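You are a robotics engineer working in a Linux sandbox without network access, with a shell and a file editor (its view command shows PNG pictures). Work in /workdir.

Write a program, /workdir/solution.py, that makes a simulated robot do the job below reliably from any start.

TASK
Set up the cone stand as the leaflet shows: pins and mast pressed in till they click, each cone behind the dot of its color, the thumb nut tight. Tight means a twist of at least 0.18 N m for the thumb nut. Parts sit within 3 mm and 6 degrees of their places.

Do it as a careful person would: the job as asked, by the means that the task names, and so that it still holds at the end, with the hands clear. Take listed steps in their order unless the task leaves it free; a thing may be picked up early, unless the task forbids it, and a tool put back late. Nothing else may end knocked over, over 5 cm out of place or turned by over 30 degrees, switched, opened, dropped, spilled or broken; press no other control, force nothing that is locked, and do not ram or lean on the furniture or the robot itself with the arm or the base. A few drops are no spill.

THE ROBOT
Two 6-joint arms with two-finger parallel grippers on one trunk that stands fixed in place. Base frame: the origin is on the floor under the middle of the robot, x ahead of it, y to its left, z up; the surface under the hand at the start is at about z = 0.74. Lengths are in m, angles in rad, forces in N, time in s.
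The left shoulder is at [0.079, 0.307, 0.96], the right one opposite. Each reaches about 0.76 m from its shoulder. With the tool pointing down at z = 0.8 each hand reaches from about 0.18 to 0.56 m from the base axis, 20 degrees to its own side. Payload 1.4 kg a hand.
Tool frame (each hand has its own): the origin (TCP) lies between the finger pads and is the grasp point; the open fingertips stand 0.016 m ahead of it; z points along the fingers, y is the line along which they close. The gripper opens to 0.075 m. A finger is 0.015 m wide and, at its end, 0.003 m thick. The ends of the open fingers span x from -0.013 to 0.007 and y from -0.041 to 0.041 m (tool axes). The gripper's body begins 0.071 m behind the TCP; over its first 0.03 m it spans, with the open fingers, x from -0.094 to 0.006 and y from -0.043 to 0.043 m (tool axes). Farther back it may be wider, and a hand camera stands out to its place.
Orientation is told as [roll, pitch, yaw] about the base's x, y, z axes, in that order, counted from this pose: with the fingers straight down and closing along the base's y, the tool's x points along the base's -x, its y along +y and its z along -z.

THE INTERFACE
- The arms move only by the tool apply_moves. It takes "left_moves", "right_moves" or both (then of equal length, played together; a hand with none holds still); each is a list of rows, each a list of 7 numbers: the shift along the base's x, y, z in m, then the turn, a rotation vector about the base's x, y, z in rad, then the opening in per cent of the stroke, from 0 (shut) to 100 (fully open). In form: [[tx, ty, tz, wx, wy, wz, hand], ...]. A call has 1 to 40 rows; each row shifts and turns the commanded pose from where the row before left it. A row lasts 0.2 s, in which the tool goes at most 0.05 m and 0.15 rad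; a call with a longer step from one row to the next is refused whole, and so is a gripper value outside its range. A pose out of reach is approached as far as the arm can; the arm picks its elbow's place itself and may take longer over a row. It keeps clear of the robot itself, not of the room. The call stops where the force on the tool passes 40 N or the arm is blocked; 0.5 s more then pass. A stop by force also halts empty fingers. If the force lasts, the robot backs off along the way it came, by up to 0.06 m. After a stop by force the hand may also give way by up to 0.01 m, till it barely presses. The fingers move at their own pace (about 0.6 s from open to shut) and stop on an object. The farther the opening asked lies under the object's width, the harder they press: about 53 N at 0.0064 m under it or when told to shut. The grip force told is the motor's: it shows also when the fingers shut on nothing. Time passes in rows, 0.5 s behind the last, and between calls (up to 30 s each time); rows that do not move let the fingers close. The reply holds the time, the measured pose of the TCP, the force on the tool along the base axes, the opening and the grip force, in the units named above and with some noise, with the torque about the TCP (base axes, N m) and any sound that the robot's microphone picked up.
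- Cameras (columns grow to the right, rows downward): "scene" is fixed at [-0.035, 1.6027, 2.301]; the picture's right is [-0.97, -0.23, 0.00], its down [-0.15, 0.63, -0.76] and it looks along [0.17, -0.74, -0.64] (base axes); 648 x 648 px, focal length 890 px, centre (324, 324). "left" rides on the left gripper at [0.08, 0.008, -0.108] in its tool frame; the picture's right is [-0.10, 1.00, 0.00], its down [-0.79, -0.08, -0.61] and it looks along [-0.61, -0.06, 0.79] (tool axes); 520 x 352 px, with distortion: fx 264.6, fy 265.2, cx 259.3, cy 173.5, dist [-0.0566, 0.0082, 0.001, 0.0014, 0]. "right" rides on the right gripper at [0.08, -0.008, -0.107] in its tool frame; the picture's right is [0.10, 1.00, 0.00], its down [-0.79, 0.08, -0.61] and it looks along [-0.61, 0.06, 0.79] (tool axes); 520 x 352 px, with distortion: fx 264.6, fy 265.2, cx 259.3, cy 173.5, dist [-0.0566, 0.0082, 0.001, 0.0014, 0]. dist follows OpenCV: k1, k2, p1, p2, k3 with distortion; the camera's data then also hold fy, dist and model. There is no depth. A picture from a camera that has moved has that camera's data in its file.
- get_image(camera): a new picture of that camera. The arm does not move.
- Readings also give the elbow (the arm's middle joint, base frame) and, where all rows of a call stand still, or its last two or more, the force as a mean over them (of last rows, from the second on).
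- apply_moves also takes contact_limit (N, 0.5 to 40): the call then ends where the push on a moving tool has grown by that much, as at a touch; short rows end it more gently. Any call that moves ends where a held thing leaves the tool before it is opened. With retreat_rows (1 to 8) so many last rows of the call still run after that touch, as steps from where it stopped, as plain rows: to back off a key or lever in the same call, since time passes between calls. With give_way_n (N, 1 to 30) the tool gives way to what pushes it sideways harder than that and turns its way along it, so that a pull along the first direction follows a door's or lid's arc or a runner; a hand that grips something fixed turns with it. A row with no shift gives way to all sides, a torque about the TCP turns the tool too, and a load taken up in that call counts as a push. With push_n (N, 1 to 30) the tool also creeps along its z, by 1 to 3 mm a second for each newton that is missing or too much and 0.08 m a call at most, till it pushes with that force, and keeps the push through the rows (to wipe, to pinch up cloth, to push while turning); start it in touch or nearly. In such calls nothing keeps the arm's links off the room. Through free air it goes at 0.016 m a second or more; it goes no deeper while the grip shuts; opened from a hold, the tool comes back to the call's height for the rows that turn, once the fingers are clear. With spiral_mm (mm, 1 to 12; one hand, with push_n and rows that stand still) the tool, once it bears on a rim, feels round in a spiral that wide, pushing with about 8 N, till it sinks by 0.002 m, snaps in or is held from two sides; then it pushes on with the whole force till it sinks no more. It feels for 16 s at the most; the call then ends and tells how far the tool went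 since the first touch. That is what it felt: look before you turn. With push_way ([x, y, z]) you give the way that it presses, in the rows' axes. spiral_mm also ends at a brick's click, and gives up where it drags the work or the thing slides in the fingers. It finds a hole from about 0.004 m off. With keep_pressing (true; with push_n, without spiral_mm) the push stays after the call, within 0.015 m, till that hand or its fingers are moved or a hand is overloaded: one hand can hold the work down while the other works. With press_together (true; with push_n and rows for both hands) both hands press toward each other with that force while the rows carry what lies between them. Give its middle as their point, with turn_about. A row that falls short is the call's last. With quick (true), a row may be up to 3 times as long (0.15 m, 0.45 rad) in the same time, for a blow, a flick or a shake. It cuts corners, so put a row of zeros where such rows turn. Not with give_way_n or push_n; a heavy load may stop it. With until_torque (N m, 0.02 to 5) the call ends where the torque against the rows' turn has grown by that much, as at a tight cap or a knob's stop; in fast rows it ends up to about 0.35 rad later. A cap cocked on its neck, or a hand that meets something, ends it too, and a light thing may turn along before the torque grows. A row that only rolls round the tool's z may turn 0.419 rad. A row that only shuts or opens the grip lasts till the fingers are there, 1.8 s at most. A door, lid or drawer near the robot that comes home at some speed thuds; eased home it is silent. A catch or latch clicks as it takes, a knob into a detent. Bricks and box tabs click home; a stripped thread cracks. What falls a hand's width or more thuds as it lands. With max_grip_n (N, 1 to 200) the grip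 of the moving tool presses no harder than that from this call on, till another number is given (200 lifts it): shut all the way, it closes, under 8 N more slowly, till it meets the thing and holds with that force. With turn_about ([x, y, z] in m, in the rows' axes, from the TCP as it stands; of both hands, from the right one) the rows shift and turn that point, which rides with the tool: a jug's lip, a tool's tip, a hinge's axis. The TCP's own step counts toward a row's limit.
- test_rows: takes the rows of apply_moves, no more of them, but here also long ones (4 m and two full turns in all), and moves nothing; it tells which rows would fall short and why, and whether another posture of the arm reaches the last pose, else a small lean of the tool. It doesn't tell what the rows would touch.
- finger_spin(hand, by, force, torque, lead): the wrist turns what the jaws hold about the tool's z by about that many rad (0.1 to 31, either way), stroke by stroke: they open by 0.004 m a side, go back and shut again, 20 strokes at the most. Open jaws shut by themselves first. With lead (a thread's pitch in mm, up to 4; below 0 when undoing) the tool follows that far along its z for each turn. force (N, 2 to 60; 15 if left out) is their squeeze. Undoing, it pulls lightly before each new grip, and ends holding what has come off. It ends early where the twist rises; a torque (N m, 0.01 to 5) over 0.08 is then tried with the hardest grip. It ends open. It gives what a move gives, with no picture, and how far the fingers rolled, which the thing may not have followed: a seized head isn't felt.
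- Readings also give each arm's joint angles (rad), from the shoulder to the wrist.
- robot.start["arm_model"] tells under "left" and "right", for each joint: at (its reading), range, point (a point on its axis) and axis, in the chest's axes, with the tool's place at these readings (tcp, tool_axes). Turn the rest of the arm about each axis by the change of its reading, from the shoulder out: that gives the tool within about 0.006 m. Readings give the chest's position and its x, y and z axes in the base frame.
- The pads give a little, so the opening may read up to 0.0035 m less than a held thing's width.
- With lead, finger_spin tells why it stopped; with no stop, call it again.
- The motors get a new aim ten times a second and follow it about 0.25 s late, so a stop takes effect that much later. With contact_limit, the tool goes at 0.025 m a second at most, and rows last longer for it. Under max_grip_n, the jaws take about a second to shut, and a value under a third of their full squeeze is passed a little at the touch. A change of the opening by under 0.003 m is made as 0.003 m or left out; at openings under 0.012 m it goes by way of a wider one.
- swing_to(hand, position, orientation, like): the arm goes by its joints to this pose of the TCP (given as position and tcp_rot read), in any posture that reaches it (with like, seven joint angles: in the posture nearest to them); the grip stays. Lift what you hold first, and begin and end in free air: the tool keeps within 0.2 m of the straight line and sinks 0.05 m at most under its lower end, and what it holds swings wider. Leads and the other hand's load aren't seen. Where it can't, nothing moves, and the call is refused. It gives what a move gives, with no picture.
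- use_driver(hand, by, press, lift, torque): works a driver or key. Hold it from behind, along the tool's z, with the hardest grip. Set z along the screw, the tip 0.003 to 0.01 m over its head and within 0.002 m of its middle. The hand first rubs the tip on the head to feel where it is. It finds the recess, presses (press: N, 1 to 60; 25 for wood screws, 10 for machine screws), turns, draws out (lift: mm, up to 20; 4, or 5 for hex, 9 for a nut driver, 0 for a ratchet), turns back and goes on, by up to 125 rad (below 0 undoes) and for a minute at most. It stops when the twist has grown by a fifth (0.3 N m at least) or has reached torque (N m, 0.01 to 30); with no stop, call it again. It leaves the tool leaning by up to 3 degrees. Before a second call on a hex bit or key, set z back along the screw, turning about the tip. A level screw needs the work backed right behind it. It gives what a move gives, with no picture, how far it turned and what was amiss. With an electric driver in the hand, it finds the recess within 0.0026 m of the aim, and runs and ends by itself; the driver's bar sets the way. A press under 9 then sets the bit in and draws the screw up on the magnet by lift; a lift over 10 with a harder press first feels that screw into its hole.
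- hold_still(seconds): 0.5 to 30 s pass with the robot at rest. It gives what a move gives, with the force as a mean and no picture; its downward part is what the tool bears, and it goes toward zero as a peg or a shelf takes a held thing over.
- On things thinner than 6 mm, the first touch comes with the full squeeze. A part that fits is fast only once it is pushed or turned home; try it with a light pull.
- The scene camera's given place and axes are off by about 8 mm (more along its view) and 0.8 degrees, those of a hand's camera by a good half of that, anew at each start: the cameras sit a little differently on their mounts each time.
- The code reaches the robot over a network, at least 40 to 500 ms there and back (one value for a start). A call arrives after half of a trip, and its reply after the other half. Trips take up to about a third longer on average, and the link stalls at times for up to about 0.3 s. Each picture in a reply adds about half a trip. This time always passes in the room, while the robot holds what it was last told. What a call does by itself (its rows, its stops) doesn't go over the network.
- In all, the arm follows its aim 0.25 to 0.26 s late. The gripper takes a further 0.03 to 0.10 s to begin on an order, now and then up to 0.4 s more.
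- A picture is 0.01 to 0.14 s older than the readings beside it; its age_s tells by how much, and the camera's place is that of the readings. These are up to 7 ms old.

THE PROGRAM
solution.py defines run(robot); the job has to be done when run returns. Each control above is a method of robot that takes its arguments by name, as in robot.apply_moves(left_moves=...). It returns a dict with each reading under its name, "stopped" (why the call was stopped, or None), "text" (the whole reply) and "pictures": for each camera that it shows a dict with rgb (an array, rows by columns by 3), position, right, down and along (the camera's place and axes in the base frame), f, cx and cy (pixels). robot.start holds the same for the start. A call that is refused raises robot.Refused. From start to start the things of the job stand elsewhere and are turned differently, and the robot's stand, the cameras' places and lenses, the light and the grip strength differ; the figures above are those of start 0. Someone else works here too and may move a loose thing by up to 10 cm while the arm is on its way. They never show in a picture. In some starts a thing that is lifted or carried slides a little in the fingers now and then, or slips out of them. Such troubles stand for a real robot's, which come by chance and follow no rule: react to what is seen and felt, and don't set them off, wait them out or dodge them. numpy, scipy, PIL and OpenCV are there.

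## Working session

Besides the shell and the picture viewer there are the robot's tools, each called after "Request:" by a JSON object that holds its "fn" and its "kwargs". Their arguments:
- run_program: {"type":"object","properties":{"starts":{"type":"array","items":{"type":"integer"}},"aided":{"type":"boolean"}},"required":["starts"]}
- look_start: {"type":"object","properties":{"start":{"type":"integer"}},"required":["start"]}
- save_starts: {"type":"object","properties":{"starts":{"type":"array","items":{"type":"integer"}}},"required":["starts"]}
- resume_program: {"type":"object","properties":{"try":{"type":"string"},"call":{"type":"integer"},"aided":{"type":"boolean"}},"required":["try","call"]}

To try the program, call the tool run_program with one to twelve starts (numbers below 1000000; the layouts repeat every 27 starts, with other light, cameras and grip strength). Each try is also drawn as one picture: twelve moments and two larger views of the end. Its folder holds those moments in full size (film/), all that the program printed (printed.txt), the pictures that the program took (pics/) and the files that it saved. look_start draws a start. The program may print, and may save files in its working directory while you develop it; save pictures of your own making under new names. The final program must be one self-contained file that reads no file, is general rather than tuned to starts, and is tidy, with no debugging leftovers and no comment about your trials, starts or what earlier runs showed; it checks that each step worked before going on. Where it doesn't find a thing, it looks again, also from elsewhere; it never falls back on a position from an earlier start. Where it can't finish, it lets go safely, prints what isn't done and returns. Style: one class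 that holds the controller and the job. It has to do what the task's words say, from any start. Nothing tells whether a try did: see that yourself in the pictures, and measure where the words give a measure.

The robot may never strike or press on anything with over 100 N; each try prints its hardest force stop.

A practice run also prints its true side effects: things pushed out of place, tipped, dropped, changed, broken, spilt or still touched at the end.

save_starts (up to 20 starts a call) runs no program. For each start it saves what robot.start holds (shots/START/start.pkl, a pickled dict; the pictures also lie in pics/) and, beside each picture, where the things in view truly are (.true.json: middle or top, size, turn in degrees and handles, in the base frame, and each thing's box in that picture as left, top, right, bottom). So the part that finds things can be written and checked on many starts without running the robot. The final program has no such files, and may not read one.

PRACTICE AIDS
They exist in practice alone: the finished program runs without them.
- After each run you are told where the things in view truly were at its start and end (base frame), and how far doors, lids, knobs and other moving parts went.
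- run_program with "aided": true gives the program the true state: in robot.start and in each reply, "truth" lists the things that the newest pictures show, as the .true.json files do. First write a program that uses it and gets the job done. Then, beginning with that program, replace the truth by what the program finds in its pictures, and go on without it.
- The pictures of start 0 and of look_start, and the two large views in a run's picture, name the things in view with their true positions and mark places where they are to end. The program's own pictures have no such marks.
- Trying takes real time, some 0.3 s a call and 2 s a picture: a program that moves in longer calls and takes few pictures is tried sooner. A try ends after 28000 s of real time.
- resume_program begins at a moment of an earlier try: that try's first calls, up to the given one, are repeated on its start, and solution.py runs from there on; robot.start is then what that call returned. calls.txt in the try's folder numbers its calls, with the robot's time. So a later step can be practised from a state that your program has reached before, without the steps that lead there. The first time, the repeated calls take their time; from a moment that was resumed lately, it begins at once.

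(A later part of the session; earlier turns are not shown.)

```bash
cd /workdir && cat src/g_job.py dev.py xl.py ed.py mk.sh
```

```text
    # ---- taking a part

    def grasp(self, plan):
        """Closes the fingers on a part, which they follow by sight on their way in; returns its grip."""
        part, hand, spec = plan.part, plan.hand, GRIPS[plan.part.kind]
        self.park(self.other(hand))
        self.open_to(hand, spec.wide)
        self.travel(hand, self.grasp_pose(part, plan.way) @ shift(z=-0.09))
        for back in (0.04, 0.0):
            self.sight(plan, 0.012)
            self.slide(hand, self.grasp_pose(part, plan.way) @ shift(z=-back))
        self.sight(plan, 0.005)
        for _ in range(2):
            goal = self.grasp_pose(part, plan.way)
            if norm(place_of(goal) - place_of(self.tool(hand))) > 2 * MM:
                self.follow(hand, [self.joints_for(hand, goal)] * 2)
        grip = inverse(self.tool(hand)) @ part.frame
        self.shut(hand, spec.force)
        if not 0.7 * spec.width < hand.opening < spec.width + 0.007:
            raise RuntimeError(f'the fingers did not close on the {part.kind}')
        return between_pads(part, grip)

    def take(self, plan):
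        part, hand = plan.part, plan.hand
        part.grip = part.taken = self.grasp(plan)
        part.hand, hand.load, part.parent = hand, part, None
        self.slide(hand, shift(z=GRIPS[part.kind].lift) @ self.tool(hand), 0.007)
        self.measure(part, None, [])

    def sight(self, plan, reach):
        """Makes sure by a picture that the part is where it was, and that the grasp has room."""
        part, shot = plan.part, self.look(plan.hand)
        base = self.see_base(shot) if part.parent is self.base else None
        self.check_surroundings(shot)
        if base is not None:
            part.frame = base @ part.seat
        elif not self.relocate(part, shot, reach) and not (part.parent is self.base and reach < 0.01):
            self.forget(part)
            raise RuntimeError(f'the {part.kind} is not where it was')
        if self.taking(plan.hand, part, plan.way, *self.surroundings(part), least=0.01) == 0:
            raise RuntimeError(f'there is no room to take the {part.kind} that way')

    # ---- setting a part down

    def deliver(self, part, place):
        """Carries a held part to its place, fits it there and lets go."""
        hand, eases = part.hand, self.settings(part.hand, part, part.grip, place)
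        low, high = self.widest_stroke(eases) if part is self.nut and place.parent else (0, 0)
        angle = (high if high > low else max(eases, key=eases.get)) * DEG

        def goal(height=0.0):
            return shift(z=height) @ place_frame(place) @ spin(angle) @ inverse(part.grip)

        self.park(self.other(hand))
        self.travel(hand, next(goal(place.entry + rise) for rise in (0.035, 0.022, HOVER)
                               if rise == HOVER or joint_room(self.joints(hand, goal(place.entry + rise))) > 0.04))
        lookouts = self.lookouts(part, place, goal())
        self.measure(part, place.parent, lookouts)
        for offset in PECKS:
            self.line_up(part, place, lambda: shift(*offset) @ goal(place.entry + 3 * MM), lookouts)
            if self.work_down(part, place, shift(*offset) @ goal()):
                break
        else:
            raise RuntimeError(f'the {part.kind} does not go in')
        if place.parent is self.base and part.kind in ('pin', 'mast'):
            self.press_home(part, place, goal())
        elif high > low:
            self.park(self.other(hand))
            self.screw_down(part, place, low * DEG, high * DEG)
        self.release(part, place)
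        self.confirm(part, hand, lookouts)

    def height(self, part, place):
        """How far a held part is above its seat."""
        return (self.tool(part.hand) @ part.grip)[2, 3] - place_frame(place)[2, 3]

    def line_up(self, part, place, wanted, lookouts):
        """Brings a held part exactly to where it is wanted, just above where it will touch."""
        hand = part.hand

        def off():
            miss = gap(wanted() @ part.grip, self.tool(hand) @ part.grip)
            return max(norm(miss[:2]) / place.slack, abs(miss[2]) / (3 * MM), norm(miss[3:]) / (1.5 * DEG))

        for attempt in range(4):
            if norm(gap(wanted(), self.tool(hand))[:2]) > 0.03:
                self.travel(hand, shift(z=HOVER) @ wanted())
            for again in range(4):
                self.stroke(hand, wanted())
                self.note('    stroke', gap(wanted() @ part.grip, self.tool(hand) @ part.grip) * ((1000,) * 3 + (57,) * 3), 'sag', hand.sag * 1000, 'lag', hand.lag * 1000)
                if off() < 1 + again / 4:
                    break
            self.measure(part, place.parent, lookouts)
            if off() < 1.5 + attempt / 3:
                return

    def work_down(self, part, place, goal):
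        """Lowers a part, with a light shaking push where it sticks; tells whether it went in."""
        stalls = 0
        while True:
            before = self.height(part, place)
            aim = max(before - (0.008 if before > place.entry - 0.005 else 0.025), place.free - 3 * MM)
            self.press(part, shift(z=aim) @ goal, [1.5 * stalls] * (6 if stalls else 3), 0.8 * stalls)
            now = self.height(part, place)
            if now < place.free + 0.5 * MM:
                return True
            stalls = 0 if now < (before + aim) / 2 - MM else stalls + 1
            if stalls > (2 if now > place.entry - 3 * MM else 3):
                return now < place.free + (2 * MM if place.parent else 0.01)

    def press(self, part, goal, forces, wiggle=0.0):
        """Pushes a held part down, with one force a row."""
        self.bear(part.hand, goal, place_of(part.grip), [-UP * force for force in forces], wiggle)

    def press_home(self, part, place, goal):
        """Presses harder and harder till the part clicks."""
        self.clicked, last = False, 3
        for force in (9, 15, 20, 25, 30, 35, 40, 45, 50):
            self.press(part, shift(z=self.height(part, place) - MM) @ goal, np.linspace(last, force, 4)[1:])
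            last = force
            if self.clicked:
                break
        self.press(part, shift(z=-MM) @ goal, np.linspace(last, 0, 3 + last // 8))
        if not self.clicked:
            raise RuntimeError(f'the {part.kind} did not click')

    def screw_down(self, nut, place, low, high):
        """Turns the nut clockwise, stroke by stroke, till it is tight."""
        hand, height, turned, free = nut.hand, place.free, 0.0, []

        def swing(start, end, push=0.0):
            """Turns the hand about the stud; returns the twist that it reads at the end."""
            angles = np.linspace(start, end, int(abs(end - start) / 0.12) + 2)
            tools = [place_frame(place) @ shift(z=height) @ spin(angle) @ inverse(nut.grip) for angle in angles]
            path = [self.joints_for(hand, tool) for tool in tools[1:] + tools[-1:] * 2]
            self.follow(hand, path, [lead_for(hand.side, q, place_of(place_frame(place)), -UP * push) for q in path])
            lag = turn_of(self.tool(hand) @ inverse(tools[-1]))[2]
            self.note(f'    swing {start/DEG:.0f}->{end/DEG:.0f} h {height*1000:.1f} Tz {hand.torque[2]:.2f} lag {lag:.3f} open {hand.opening*1000:.1f}', (place_of(self.tool(hand)) - place_of(tools[-1])) * 1000)
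            return (hand.torque[2] + lag * JOINT_STIFFNESS[5]) / 2

        def regrip(start, end, force):
            self.open_to(hand, GRIPS['nut'].width + 0.012)
            swing(start, end)
            self.shut(hand, force)
            self.check_hold(hand)

        while True:
            twist = swing(high, low, 3.0 if turned < 2 * math.pi else 0.0)
            turned += high - low
            height = max(0.0, place.free - PITCH * turned / (2 * math.pi))
            if height < 2.5 * MM and twist > np.median(free) + 0.1:
                break
            if turned > 2 * math.pi * (place.free / PITCH + 4):
                raise RuntimeError('the nut does not get tight')
            free += [twist] * (height > 1.5 * MM)
            regrip(low, high, GRIPS['nut'].force)
        height, at, start = 0.0, low, min(high, low + 45 * DEG)
        for force in (28, 28, 34, 40, 48, 60):
            regrip(at, start, force)
            for at, before in zip(np.linspace(start, low, 4)[1:], np.linspace(start, low, 4)):
                if swing(before, at) - np.median(free) > TIGHT:
                    return
        raise RuntimeError('the nut does not get tight enough')

    def release(self, part, place):
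        """Lets go of a part and backs off."""
        hand = part.hand
        self.open_to(hand, hand.opening + 0.014)
        part.hand = hand.load = None
        part.parent, part.seat, part.done = place.parent, place.seat, place.parent not in (None, self.rack)
        self.put(part, place_frame(place))
        self.slide(hand, self.tool(hand) @ shift(z=-0.05))

    def confirm(self, part, hand, lookouts):
        """Checks by sight that a part has stayed where it was put."""
        shots = [self.look(hand)]
        if not part.done:
            if not self.relocate(part, shots[0], 0.008):
                self.forget(part)
            return
        if part is not self.nut:
            shots.append(self.look(self.other(hand)))
        self.anchor(shots, part.parent)
        fit = self.fit_resting(part, shots, 0.004)
        self.note('confirm', part.kind, [int(s.anchored) for s in shots], fit and round(fit.share, 2), fit and gap(part.frame, fit.frame) * ((1000,) * 3 + (57,) * 3))

    # ---- bringing the base within reach

    def base_goal(self):
        """Where the base can be pulled to, between the trays and on the table; None if it may stay."""
        start = self.base.frame
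        rim = frame_lines(0 * UP, *BASE_HALF, (16, 8))[:, :3]
        trays = cv2.dilate(np.uint8(self.tray), np.ones((7, 7), np.uint8))
        for pull in np.arange(start[0, 3] - NEAR_ENOUGH + 0.035, 0.034, -0.005):
            for side in (0.0, 0.007, -0.007, 0.014, -0.014, 0.021, -0.021):
                goal = shift(-pull, side) @ start
                swept = np.vstack([carry(shift(-pull * share, side * share) @ start, rim) for share in (0.4, 0.7, 1)])
                front = carry(goal, line((-0.06, -0.13, 0), (-0.06, 0.13, 0), 20)[:, :3])
                if not on_map(trays, swept).any() and on_map(self.bare, front).mean() > 0.8:
                    return goal
        return None

    def bring_base_near(self):
        """Pulls the base toward the robot if the arms could not reach over its mast."""
        while self.pulls < 4 and (goal := self.base_goal()) is not None:
            swept = [block(frame, *BASE_HALF, 0.0, TABLE, TABLE + 0.1)
                     for frame in (goal, shift(*(place_of(goal) + place_of(self.base.frame)) / 2) @ spin(heading(goal)))]
            loose = [part for part in self.parts if part.kind in ('holder', 'cone', 'bar', 'nut') and not part.done
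                     and clearance(balls_at(part.frame, BALLS[part.kind]), swept) < 0.008]
            if loose:
                plan = self.spare_plan(loose[0], [], swept)
                self.take(plan)
                self.deliver(plan.part, plan.place)
            else:
                self.pull_base(goal)

    def pull_base(self, goal):
        handles = [self.socket] * (not self.mast.done) + [part for part in self.parts if part.done and part.kind != 'bar']
        move, plans = goal @ inverse(self.base.frame), []
        for handle in handles:
            for (name, _), (ease, way) in self.takings(handle).items():
                hand = self.hands[name == 'right']
                if ease > 0 and joint_room(self.joints(hand, move @ self.grasp_pose(handle, way))) > 0.05:
                    plans.append(Record(part=handle, hand=hand, way=way, ease=ease - 3 * abs(handle.seat[1, 3])))
        if not plans:
            raise RuntimeError('the base cannot be pulled nearer')
        plan = max(plans, key=lambda plan: plan.ease)
        hand, before = plan.hand, self.base.frame
        self.grasp(plan)
        self.pulls += 1
        if norm(gap(before, self.base.frame)[:2]) < 0.01:
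            start = self.tool(hand)
            try:
                self.drag(hand, move @ start)
            finally:
                self.state[30:32] += (place_of(self.tool(hand)) - place_of(start))[:2]
                self.put(self.base, shift(*self.state[30:32], TABLE) @ spin(self.state[32]))
        self.open_to(hand, GRIPS[plan.part.kind].wide)
        self.slide(hand, self.tool(hand) @ shift(z=-0.06))
        self.seek_base(hand)

    def drag(self, hand, goal):
        """Takes the tool to a pose level with it, pulling as hard as what it holds needs."""
        force, way = 6.0, unit((place_of(goal) - place_of(self.tool(hand))) * (1, 1, 0))
        while force < 36:
            rest = (place_of(goal) - place_of(self.tool(hand))) @ way
            if rest < 0.006:
                break
            step = min(rest, 0.024)
            self.bear(hand, pose((step - rest) * way) @ goal, 0 * UP, [force * way] * 4)
            moved = rest - (place_of(goal) - place_of(self.tool(hand))) @ way
            self.note(f'    drag {force:.0f} rest {rest*1000:.1f} moved {moved*1000:.1f}', gap(goal, self.tool(hand)) * ((1000,) * 3 + (57,) * 3), hand.force)
            force += max(0.5, 4 * (1 - moved / step))
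        rest = (place_of(goal) - place_of(self.tool(hand))) @ way
        self.bear(hand, pose(-(rest + force * GIVE) * way) @ goal, 0 * UP, np.outer(np.linspace(force, 0, 5), way))

    # ---- the job

    def places(self, kind):
        """The places for a kind that are still empty."""
        places = {
            'pin': [new_place(self.base, pose(hole - UP * 0.012), 12, 4, 1, 0.6) for hole in HOLES],
            'holder': [new_place(self.base, pose(hole), 70, 0, 1, 1.0) for hole in HOLES],
            'cone': [new_place(self.base, pose(hole + UP * 0.0035), 66, 0, 1, 1.5, colour)
                     for hole, colour in zip(HOLES, self.colours)],
            'mast': [new_place(self.base, pose(SOCKET - UP * 0.024), 24, 5, 2, 0.6)],
            'bar': [new_place(self.mast, shift(z=0.162), 28, 0, 2, 0.6)],
            'nut': [new_place(self.bar, shift(z=0.016), 12, 6.5, 1, 0.6)]}[kind]
        return [place for place in places if not any(
            part.kind == kind and part.done and norm(place_of(part.frame) - place_of(place_frame(place))) < 0.02
            for part in self.parts)]

    def fit_next(self, kind):
        """Fits one more part of a kind, or moves one to where it can be taken better."""
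        places = self.places(kind)
        held = next((hand.load for hand in self.hands if hand.load), None)
        if held is None:
            self.bring_base_near()
            plan = self.next_plan([part for part in self.parts if part.kind == kind and not part.done], places)
            if plan.ease < 0.2:
                plan = self.spare_plan(plan.part, [place for place in places if place.colour == plan.part.colour])
            self.take(plan)
            held, places = plan.part, [plan.place]
        options = [(max(self.settings(held.hand, held, held.grip, place).values()), place) for place in places
                   if held.kind == kind and (place.parent is None or place.colour == held.colour)]
        ease, place = max(options, key=lambda option: option[0], default=(0, None))
        self.deliver(held, place if ease > 0 else self.spare_place(held))

    def check_hold(self, hand):
        """Raises if the hand's load has left the fingers."""
        part = hand.load
        if part is not None and hand.order == 0 and hand.opening < 0.6 * GRIPS[part.kind].width:
            part.frame = self.tool(hand) @ part.grip
            part.hand = hand.load = None
            self.forget(part)
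            raise RuntimeError(f'the {part.kind} has left the fingers')

    def recover(self):
        """Frees both hands from whatever they touch, and looks for the base and for lost parts."""
        for hand in sorted(self.hands, key=lambda hand: hand.load is not None):
            self.stay(hand, 2)
            self.check_hold(hand)
            tool, room_at = self.tool(hand), self.gauge(hand)
            if hand.load is not None:
                ways = [shift(z=rise) @ tool for rise in (0.08, 0.05, 0.03)]
            else:
                self.open_to(hand, max(hand.opening + 0.012, 0.02))
                ways = [tool @ shift(z=-back) for back in (0.06, 0.03)]
            ways = [way for way in ways if joint_room(q := self.joints(hand, way)) > 0.02 and room_at(q) > room_at(hand.q)]
            if ways and room_at(hand.q) < 0.02:
                self.slide(hand, ways[0], 0.007)
            if hand.load is None:
                self.park(hand)
        self.seek_base(min(self.hands, key=lambda hand: hand.load is not None))
        self.find_lost()

    def persist(self, step, *arguments):
        """Does a step; if it fails, recovers and does it again."""
        for attempt in range(ATTEMPTS):
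            try:
                if attempt:
                    self.recover()
                return step(*arguments)
            except (RuntimeError, self.robot.Refused) as trouble:
                print(f'Trouble: {trouble}.')
        raise RuntimeError('a step keeps failing')

    def let_go(self):
        """Sets down what is held and takes both hands clear."""
        for hand in self.hands:
            if hand.load is not None:
                self.deliver(hand.load, self.spare_place(hand.load))
        for hand in self.hands:
            self.park(hand)

    def run(self):
        try:
            self.survey()
            for kind in ORDER:
                for _ in range(12):
                    if self.places(kind):
                        self.persist(self.fit_next, kind)
                if self.places(kind):
                    raise RuntimeError(f'a {kind} cannot be fitted')
        except RuntimeError as trouble:
            print(f'Giving up: {trouble}.')
        try:
            self.persist(self.let_go)
        except RuntimeError:
            print('The hands could not be cleared.')
        missing = [part.kind for part in self.parts if part.kind in ORDER and not part.done]
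        print('Not fitted: ' + ', '.join(missing) if missing else 'The cone stand is set up.')


def run(robot):
    ConeStand(robot).run()

import pickle, time, traceback, os, sys
np.set_printoptions(precision=1, suppress=True, linewidth=250)
RESUME = {}; STOP = None; LIMIT = 1900; MAX_TROUBLES = 5
class Logged:
    def __init__(s, robot): s.r = robot; s.start = robot.start; s.Refused = robot.Refused; s.n = 0; s.first = 0; s.truth = robot.start.get('truth'); s.t = 0; s.calls = []; s.out = open('log.txt', 'w', buffering=1)
    def say(s, *a): print(f'[{s.n} t{s.t:.0f}]', *a, file=s.out)
    def __getattr__(s, name):
        def call(**k):
            s.n += 1
            if s.t > LIMIT: raise Stop
            r = getattr(s.r, name)(**k)
            if r.get('truth'): s.truth = r['truth']
            s.t = r.get('time_s', s.t)
            extra = [l for l in r['text'].split('\n') if l and not l.startswith(('time_s', 'left_', 'right_', 'chest')) and 'joints allow' not in l]
            if extra and name != 'get_image': s.say('   >>', ' | '.join(extra)[:300])
            s.calls.append((s.n, name, {a: b for a, b in r.items() if a.startswith(('left_', 'right_', 'time'))}))
            return r
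        return call
def show(f): return 'None' if f is None else f'{place_of(f)*1000} yaw {heading(f)/DEG:.1f} tilt {tilt_of(f)/DEG:.1f}'
KINDS = {'spool pin': 'pin', 'square mast': 'mast', 'cone holder': 'holder', 'thread guide bar': 'bar', 'thumb nut': 'nut'}
class Stop(Exception): pass
class Dev(ConeStand):
    def __init__(s, robot):
        s.shots = []; s.tag = ''; s.resumed = False; s.troubles = []; s.count = 0; s.bt = None
        if len(robot.start.get('pictures', ())) == 3: super().__init__(Logged(robot))
        else:
            s.robot = Logged(robot); t = round(robot.start['time_s'], 1)
            path = min(RESUME, key=lambda p: abs(s.load(p)['time'] - t)); s.__dict__.update(s.load(path)); s.robot.n = s.robot.first = s.calls; s.resumed = True
    def load(s, path):
        class U(pickle.Unpickler):
            def find_class(u, m, n): return Part if n == 'Part' else super().find_class(m, n)
        return U(open(path, 'rb')).load()
    def note(s, *a): s.robot.say(*a)
    def state_copy(s): return [dict(kind=p.kind, colour=p.colour, frame=p.frame, seat=p.seat, parent=p.parent and s.parts.index(p.parent), hand=p.hand and p.hand.name, grip=p.grip, done=p.done) for p in s.parts]
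    def look(s, hand):
        shot = super().look(hand); o = s.other(hand)
        s.shots.append(dict(n=s.robot.n, file=s.robot.n + 1 - s.robot.first, tag=sys._getframe(1).f_code.co_name + ' ' + s.tag, hand=hand.name, q=hand.q, opening=hand.opening, state=s.state.copy(), mount=hand.mount, mounts=[h.mount for h in s.hands], camera=shot.camera,
            tool=s.tool(hand), other=s.tool(o), oq=o.q, oo=o.opening, f=shot.focal, c=shot.centre, lens=shot.lens, truth=s.robot.truth, parts=s.state_copy(), cream=hand.cream))
        b = [t for t in s.robot.truth or () if 'stand base' in t['name']]
        if b: s.bt = shift(*b[0]['centre'][:2], TABLE) @ spin((b[0]['yaw'] + 90) * DEG)
        return shot
    def error(s, part):
        if not s.robot.truth or s.bt is None or part.frame is None: return ''
        mid = carry(s.bt @ inverse(s.base.frame) @ part.frame, UP * SHAPES[part.kind][-1][-1] * MM / 2)
        c = [t for t in s.robot.truth if ('cone' if t['name'].endswith('thread cone') else KINDS.get(t['name'])) == part.kind]
        if not c: return ''
        t = min(c, key=lambda t: norm(mid - t['centre']))
        return f"ERR {(mid - t['centre']) * 1000} tilt {tilt_of(part.frame)/DEG:.1f}/{t['tilt']}"
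    def survey(s):
        if s.resumed: return
        s.tag = 'survey'; super().survey(); s.note('base', show(s.base.frame), s.colours)
        for p in s.parts: s.note(' ', p.kind, p.colour or '', show(p.frame))
    def persist(s, step, *a):
        s.count += 1; s.checkpoint(f'{s.count:02d}_' + '_'.join(map(str, a)))
        if STOP and STOP(s, a): raise Stop
        def logged(*a):
            try: return step(*a)
            except Exception as e:
                s.note('TROUBLE', repr(e), [f'{f.name}:{f.lineno}' for f in traceback.extract_tb(e.__traceback__)][1:]); s.troubles.append(e)
                if len(s.troubles) >= MAX_TROUBLES: raise Stop
                raise
        return super().persist(logged, *a)
    def recover(s):
        s.note('recover'); s.tag = 'recover'
        try: super().recover()
        except Exception as e:
            s.note('TROUBLE', repr(e), [f'{f.name}:{f.lineno}' for f in traceback.extract_tb(e.__traceback__)][1:]); raise
    def grasp(s, plan):
        s.tag = plan.part.kind; w = plan.way
        s.note('GRASP', plan.part.kind, plan.part.colour or '', plan.hand.name, f'az {w.azimuth/DEG:.0f} lean {w.lean/DEG:.0f} follow {w.follow} roll {w.roll/DEG:.0f} ease {plan.ease:.2f}', show(plan.part.frame))
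        g = super().grasp(plan); s.note(f'  shut {plan.hand.opening*1000:.1f}'); return g
    def fit_resting(s, part, shots, reach):
        fit = super().fit_resting(part, shots, reach)
        if s.tag != 'survey' and sys._getframe(1).f_code.co_name != 'confirm':
            s.note('  fit', sys._getframe(2).f_code.co_name, part.kind, fit and f'{fit.share:.2f} d {(place_of(fit.frame) - place_of(part.frame)) * 1000} z {fit.frame[2,3]*1000:.1f} tilt {tilt_of(fit.frame)/DEG:.1f}')
        return fit
    def deliver(s, part, place):
        s.note('DELIVER', part.kind, place.parent and place.parent.kind, show(place_frame(place))); s.place = place; super().deliver(part, place)
    def measure(s, part, reference, lookouts):
        super().measure(part, reference, lookouts)
        if reference: s.note('    at', gap(place_frame(s.place), part.frame)[:3] * 1000, s.error(part))
    def press(s, part, goal, forces, wiggle=0.0):
        hand = part.hand
        try: super().press(part, goal, forces, wiggle)
        finally:
            f = s.tool(hand) @ part.grip; g = gap(goal @ part.grip, f)
            s.note(f'  press {forces[-1]:.0f} w{wiggle:.1f} aim {((goal @ part.grip)[2,3] - place_frame(s.place)[2,3])*1000:.1f} at', (place_of(f) - place_of(place_frame(s.place))) * 1000, 'rot', g[3:] / DEG, 'F', hand.force)
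    def lookouts(s, part, place, seated):
        o = super().lookouts(part, place, seated); w = s.other(part.hand)
        s.note('  lookouts', [(place_of(t @ w.mount) - carry(place_frame(place), UP * place.entry)) * 1000 for t in o]); return o
    def confirm(s, part, hand, lookouts):
        super().confirm(part, hand, lookouts); s.note('  placed', s.error(part))
    def pull_base(s, goal):
        s.note('PULL', show(s.base.frame), '->', show(goal)); super().pull_base(goal); s.note('  base', show(s.base.frame))
    def checkpoint(s, name):
        s.calls = s.robot.n; s.time = s.robot.t
        d = {k: v for k, v in s.__dict__.items() if k not in ('robot', 'shots', 'resumed')}
        open(f'cp_{name}.pkl', 'wb').write(dumps(d)); s.note('checkpoint', name, 'call', s.robot.n, f'cpu {time.process_time():.0f}')
    def save(s):
        pickle.dump(dict(shots=s.shots, calls=s.robot.calls), open('log.pkl', 'wb'))
import types
sys.modules['partmod'] = types.ModuleType('partmod'); sys.modules['partmod'].Part = Part; Part.__module__ = 'partmod'
dumps = pickle.dumps
def run(robot):
    s = Dev(robot)
    try: s.run()
    except Stop: pass
    except Exception: traceback.print_exc(); s.note(traceback.format_exc())
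    finally: s.save()
LIMIT = 430
import re
def sub(path, old, new):
    t=open(path).read(); assert t.count(old)==1, (t.count(old), old[:60]); open(path,'w').write(t.replace(old,new))
def method(path, name, new):
    """replace a def (method or function) up to the next def/comment at the same indentation"""
    t=open(path).read(); m=re.search(r'^( *)(@staticmethod\n *)?def '+name+r'\(', t, re.M); ind=m.group(1)
    e=re.compile(r'\n\n+(?= {0,%d}\S)'%len(ind)).search(t, m.end()); end=e.start() if e else len(t.rstrip('\n'))
    if not new: end=e.end()
    open(path,'w').write(t[:m.start()]+new.strip('\n')+t[end:])
A,B,C,D,E_,F,G=['src/'+n+'.py' for n in 'a_geo b_vis c_parts d_ctl e_see f_plan g_job'.split()]
#!/bin/bash
cd /workdir; cat src/[a-z]_*.py "$@" > solution.py; python3 -m py_compile solution.py
```

```bash
cd /workdir && cat src/b_vis.py
```

```text
# --------------------------------------------------------------------------------- pictures

def make_shot(picture, camera):
    """A picture with its lens, the camera's pose and the layers that the edge search uses."""
    rgb = np.ascontiguousarray(picture['rgb'])
    smooth = cv2.GaussianBlur(rgb.astype(np.float32), (0, 0), 0.8)
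    logs = cv2.GaussianBlur(np.log(smooth + 15), (0, 0), 1.0)
    return Record(rgb=rgb, smooth=smooth, camera=camera, hidden=np.zeros(rgb.shape[:2], np.uint8),
                  slope_u=cv2.Sobel(logs, -1, 1, 0) / 8, slope_v=cv2.Sobel(logs, -1, 0, 1) / 8,
                  focal=np.array([picture['f'], picture.get('fy', picture['f'])]),
                  centre=np.array([picture['cx'], picture['cy']]),
                  lens=np.array(picture.get('dist', np.zeros(5)), float))


def project(shot, points):
    """Pixels of points; those far outside the view all land outside the picture."""
    local = carry(inverse(shot.camera), points)
    flat = np.clip(local[..., :2] / np.maximum(local[..., 2:], 1e-3), -1.6, 1.6)
    x, y = flat[..., 0], flat[..., 1]
    k1, k2, p1, p2, k3 = shot.lens
    r = x * x + y * y
    gain = 1 + r * (k1 + r * (k2 + r * k3))
    bent = np.stack([x * gain + 2 * p1 * x * y + p2 * (r + 2 * x * x),
                     y * gain + 2 * p2 * x * y + p1 * (r + 2 * y * y)], -1)
    return bent * shot.focal + shot.centre


def rays(shot, pixels):
    matrix = np.array([[shot.focal[0], 0, shot.centre[0]], [0, shot.focal[1], shot.centre[1]],
                       [0, 0, 1]])
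    flat = cv2.undistortPoints(np.reshape(pixels, (-1, 1, 2)).astype(float), matrix, shot.lens)
    return np.c_[flat[:, 0], np.ones(len(flat))] @ shot.camera[:3, :3].T


def on_level(shot, pixels, height):
    """Where the rays of pixels meet a level plane."""
    way, eye = rays(shot, pixels), place_of(shot.camera)
    return eye + way * (height - eye[2]) / np.minimum(way[:, 2:], -1e-3)


def sample(layer, pixels):
    grid = np.float32(pixels).reshape(-1, pixels.shape[-2], 2)
    values = cv2.remap(layer, grid, None, cv2.INTER_LINEAR)
    return values.reshape(pixels.shape[:-1] + layer.shape[2:])


def in_view(shot, pixels, hidden=None):
    hidden = shot.hidden if hidden is None else hidden
    size = np.array(hidden.shape[::-1])
    index = np.clip(np.round(pixels), 0, size - 1).astype(int)
    inside = ((pixels > 3) & (pixels < size - 4)).all(-1)
    return inside & (hidden[index[..., 1], index[..., 0]] == 0)


def cover(mask, shot, points, border=2):
    """Marks the convex hull of points in a mask."""
    hull = cv2.convexHull(np.int32(np.round(project(shot, points))))
    cv2.fillConvexPoly(mask, hull, 1)
    cv2.polylines(mask, [hull], True, 1, 2 * border + 1)


# An outline is an array of rows (point, tangent, shade).  Seen from the camera, it runs
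# counterclockwise round what it bounds; shade is 1 where that is darker than its surround,
# -1 where it is lighter and 0 where it may be either.

def line(start, end, count, shade=0):
    start, end = np.array(start, float), np.array(end, float)
    steps = (np.arange(count)[:, None] + 1) / (count + 1)
    return np.c_[start + steps * (end - start), np.tile([*unit(end - start), shade], (count, 1))]


def arc(centre, radius, count, shade=0, middle=0.0, half=math.pi):
    angles = middle + half * (2 * np.arange(count) + 1 - count) / count
    out = np.c_[np.cos(angles), np.sin(angles), np.zeros(count)]
    return np.c_[centre + radius * out, np.cross(UP, out), np.full(count, shade)]


def frame_lines(centre, half_x, half_y, counts, shade=0):
    corners = centre + np.array([[1, -1, 0], [1, 1, 0], [-1, 1, 0], [-1, -1, 0]]) * (half_x, half_y, 0)
    return np.vstack([line(corners[i], corners[(i + 1) % 4], counts[i % 2], shade) for i in range(4)])


def trace(shot, frame, outline):
    """Points, pixels, outward normals and shades of an outline at a pose."""
    rows = outline(carry(inverse(frame), place_of(shot.camera)))
    points = carry(frame, rows[:, :3])
    pixels = project(shot, points)
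    along = unit(project(shot, points + 1e-4 * rows[:, 3:6] @ frame[:3, :3].T) - pixels)
    return points, pixels, np.c_[-along[:, 1], along[:, 0]], rows[:, 6]


def edge_strength(shot, pixels, normals, shades):
    """0 to 1: how clearly an edge of the right direction and shade lies at each pixel."""
    du, dv = sample(shot.slope_u, pixels), sample(shot.slope_v, pixels)
    across = du * normals[:, :1] + dv * normals[:, 1:]
    along = dv * normals[:, :1] - du * normals[:, 1:]
    right_way = across.sum(-1) * shades >= 0
    return np.clip((norm(across) - 0.7 * norm(along)) * right_way / 0.08, 0, 1)


def best_shift(shot, frame, outline, offsets, hidden=None):
    """The pose, among those shifted by the offsets, whose outline lies best on edges."""
    points, _, normals, shades = trace(shot, frame, outline)
    pixels = project(shot, points + offsets[:, None])
    seen = in_view(shot, pixels, hidden)
    scores = (edge_strength(shot, pixels, normals, shades) * seen).sum(1)
    scores = scores / (0.7 * seen.sum(1) + 0.3 * seen.sum(1).max() + 1)
    return pose(offsets[scores.argmax()]) @ frame, scores.max()


def grid(step, *reaches):
    axes = [np.arange(-round(reach / step), round(reach / step) + 1) * step for reach in reaches]
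    return np.stack(np.meshgrid(*axes), -1).reshape(-1, len(reaches))


def find_edges(shot, pixels, normals, shades, reach):
    """Offset along each normal of the strongest edge within reach, and its contrast."""
    steps = np.arange(-reach - 1, reach + 1.01, 0.5)
    profile = sample(shot.smooth, pixels[:, None] + steps[:, None] * normals[:, None])
    rise = profile[:, 2:] - profile[:, :-2]
    height = norm(rise) * (rise.sum(-1) * shades[:, None] >= 0)
    steps = steps[1:-1]
    peak = (height[:, 1:-1] >= height[:, :-2]) & (height[:, 1:-1] >= height[:, 2:])
    best = (peak * height[:, 1:-1] / (1 + (steps[1:-1] / reach) ** 2)).argmax(1)
    rows = np.arange(len(pixels))
    before, top, after = height[rows, best], height[rows, best + 1], height[rows, best + 2]
    offsets = steps[best + 1] + 0.25 * (before - after) / np.minimum(before - 2 * top + after, -1e-6)
    found = peak[rows, best]
    return np.where(found, offsets, 0), found * top / (profile[rows, best + 2].mean(-1) + 15)


def fit_outline(shots, outline, start, prior, doubt, reaches=(4, 3, 2, 2)):
    """Moves a pose till its outline lies on the edges in the (shot, hidden mask) pairs.

    prior and doubt are what was known before: a pose and a covariance in that pose's axes.  Light
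    and blur make things look a little wider or slimmer, so this swell is fitted along with the pose.
    Returns the pose, its covariance, and the number and the share of points that found an edge.
    """
    frame, swell, known = start, 0.0, block_diag(np.linalg.inv(doubt), 1 / 0.6 ** 2)
    for reach in reaches:
        marks = []
        for shot, hidden in shots:
            points, pixels, normals, shades = trace(shot, frame, outline)
            offsets, contrast = find_edges(shot, pixels, normals, shades, reach)
            seen = in_view(shot, pixels, hidden)
            marks.append((shot, carry(inverse(frame), points)[seen], normals[seen],
                          (pixels + offsets[:, None] * normals)[seen], contrast[seen]))

        def misses(at):
            return swell + np.concatenate([((project(shot, carry(at, local)) - goal) * normals).sum(1)
                                           for shot, local, normals, goal, _ in marks])

        trust = np.clip((np.concatenate([mark[4] for mark in marks]) - 0.03) / 0.12, 0, 1)
        for _ in range(3):
            miss = misses(frame)
            slopes = np.array([(misses(frame @ nudge(1e-5 * axis)) - miss) / 1e-5 for axis in np.eye(6)]
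                              + [np.ones(len(miss))])
            weights = trust / (1 + (3 * miss / reach) ** 2) ** 2 / 0.6 ** 2
            information = known + (slopes * weights) @ slopes.T
            step = -np.linalg.solve(information, (slopes * weights) @ miss + known @ np.r_[gap(prior, frame), swell])
            frame, swell = frame @ nudge(step[:6]), swell + step[6]
    hits = int(((abs(misses(frame)) < 0.8) & (trust > 0.15)).sum())
    return Record(frame=frame, doubt=np.linalg.inv(information)[:6, :6], hits=hits,
                  share=hits / max(len(trust), 1))


# ---------------------------------------------------------------------------------- gripper

# The open fingers' outline as the left camera sees it (mm, tool frame); the right is its mirror.
FINGER_CORNERS = np.array([
    (7.5, -66.3, -63.7), (7.0, -45.0, -11.6), (7.0, -40.2, 15.8), (6.0, -37.9, 16.3),
    (-6.0, -37.4, 15.0), (-60.5, -39.7, -52.4), (-67.2, 41.2, -46.7), (-6.0, 37.4, 14.3),
    (5.6, 37.9, 16.9), (6.9, 40.2, 16.1), (7.2, 45.0, -11.9), (7.2, 62.4, -53.4),
    (8.5, 2.8, -64.3), (7.9, 27.5, -63.9)]) * MM
FINGER_EDGES = [(0, 1, 10), (1, 2, 6), (2, 3, 2), (3, 4, 3), (4, 5, 14), (6, 7, 14), (7, 8, 3),
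                (8, 9, 2), (9, 10, 6), (10, 11, 10), (12, 13, 6)]
STROKE = 0.075


def finger_outline(side):
    corners = FINGER_CORNERS * (1, -side, 1)
    rows = np.vstack([line(corners[a], corners[b], count, 1) for a, b, count in FINGER_EDGES])
    rows[:, 3:6] *= side
    return lambda eye: rows


def gripper_pieces(opening):
    """Corners of convex pieces that together fill the gripper, in the tool frame."""
    tip = [(7, 0, 16.5), (7, 3, 16.5), (-6, 0, 15.5), (-6, 3, 15.5)]
    knee = [(7.5, 0, -12), (7.5, 8, -12), (-30, 0, -12), (-30, 5, -12)]
    root = [(8, 2, -53), (8, 28, -53), (8, 2, -75), (8, 30, -75), (-75, 2, -60), (-75, 30, -75)]
    pieces = [(np.array(piece) * MM + (0, opening / 2, 0)) * (1, s, 1)
              for piece in (tip + knee, knee + root) for s in (-1, 1)]
    wide = max(0.05, opening / 2 + 0.03)
    return pieces + [np.array([(x, y, z) for x in (0.009, -0.09) for y in (-wide, wide)
                               for z in (-0.062, -0.1)])]


# ------------------------------------------------------------------------------------- base
# Its frame lies on the table under its middle; x points away from the row of dots.

BASE_HALF = (0.066, 0.146)
BASE_TOP, SOCKET_TOP = 0.021, 0.045
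SLOTS = np.array([1.5, 0.5, -0.5, -1.5]) * 0.072
HOLES = np.array([(-0.016, y, BASE_TOP) for y in SLOTS])
DOTS = np.array([(-0.056, y, BASE_TOP) for y in SLOTS])
SOCKET = np.array([0.043, 0.0, SOCKET_TOP])
PLAIN = np.array([(x, y, BASE_TOP) for x in (-0.036, 0.005) for y in np.linspace(-0.13, 0.13, 9)])
BASE_EDGES = np.vstack([arc(hole, 4 * MM, 16, 1) for hole in HOLES]
                       + [arc(dot, 5.9 * MM, 20, 1) for dot in DOTS]
                       + [frame_lines(SOCKET, 6.3 * MM, 6.3 * MM, (5, 5), 1),
                          frame_lines(SOCKET, 14.9 * MM, 14.9 * MM, (6, 6)),
                          frame_lines(UP * BASE_TOP, *BASE_HALF, (30, 14))])
# How much red, green and blue a spot of each colour takes from the base's cream.
SPOTS = {'yellow': (0.05, 0.25, 0.97), 'green': (0.71, 0.37, 0.59), 'red': (0.2, 0.71, 0.68),
         'blue': (0.79, 0.59, 0.16), 'dark': (0.56, 0.57, 0.6)}


def base_outline(eye):
    return BASE_EDGES


def base_marks(shot):
    """Small spots on a light ground: their pixels, places and colour names."""
    low = shot.smooth.min(2)
    marks = []
    for size in (15, 41):
        kernel = cv2.getStructuringElement(cv2.MORPH_RECT, (size, size))
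        ground = cv2.morphologyEx(shot.smooth, cv2.MORPH_CLOSE, kernel)
        spots = np.uint8((low < 0.74 * ground.min(2)) & (shot.hidden == 0))
        count, labels, stats, middles = cv2.connectedComponentsWithStats(spots)
        for index in range(1, count):
            left, top, width, height, area = stats[index]
            if area < 6 or max(width, height) > 1.3 * size or area < 0.5 * width * height:
                continue
            place = on_level(shot, middles[index], TABLE + BASE_TOP)[0]
            depth = carry(inverse(shot.camera), place)[2]
            if not 4 * MM < max(width, height) * depth / shot.focal[0] < 22 * MM:
                continue
            u, v = np.round(middles[index]).astype(int)
            loss = unit(1 - shot.smooth[v, u] / (ground[v, u] + 1))
            name = min(SPOTS, key=lambda key: norm(loss - SPOTS[key]))
            if all(norm(mark.pixel - middles[index]) > 3 for mark in marks):
                marks.append(Record(pixel=middles[index], place=place, colour=name))
    return marks


def find_base(shot, colours=None):
    """The base's rough pose and its dots' colours from left to right, or None.

    With the colours known, two dots are enough; without them all four have to show.
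    """
    marks = base_marks(shot)
    dots = [mark for mark in marks if mark.colour != 'dark']
    if len(dots) < 2:
        return None
    places = np.array([complex(*mark.place[:2]) for mark in marks])
    model = np.array([complex(*point[:2]) for point in (*DOTS, *HOLES)])
    best = None
    for one in dots:
        for other in dots:
            slots = (0, 3) if colours is None else [colours.index(m.colour) for m in (one, other)]
            if slots[0] >= slots[1]:
                continue
            start, end = complex(*one.place[:2]), complex(*other.place[:2])
            factor = (end - start) / (model[slots[1]] - model[slots[0]])
            if not 0.8 < abs(factor) < 1.25 or abs(np.angle(factor)) > 60 * DEG:
                continue
            apart = abs((start + factor * (model - model[slots[0]]))[:, None] - places)
            match = [marks[row.argmin()] if row.min() < 8 * MM else None for row in apart]
            names = [mark and mark.colour for mark in match[:4]]
            if colours is None and set(names) != set(SPOTS) - {'dark'}:
                continue
            names = colours or names
            pairs = [(point, mark.pixel) for point, mark, name
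                     in zip((*DOTS, *HOLES), match, names + ['dark'] * 4) if mark and mark.colour == name]
            if best is None or len(pairs) > len(best[0]):
                middle = start - factor * model[slots[0]]
                best = pairs, shift(middle.real, middle.imag, TABLE) @ spin(np.angle(factor)), names
    if best is None:
        return None
    pairs, start, names = best
    points, pixels = map(np.array, zip(*pairs))
    frame, known = start, np.linalg.inv(spread(0.05, 0.05, 0.01, 0.04, 0.04, 0.3))
    for _ in range(6):
        miss = (project(shot, carry(frame, points)) - pixels).ravel()
        slopes = np.array([(project(shot, carry(frame @ nudge(1e-5 * axis), points)) - pixels).ravel()
                           - miss for axis in np.eye(6)]) / 1e-5
        frame = frame @ nudge(-np.linalg.solve(known + slopes @ slopes.T,
                                               slopes @ miss + known @ gap(start, frame)))
    return Record(frame=frame, colours=names, marks=len(pairs))
```

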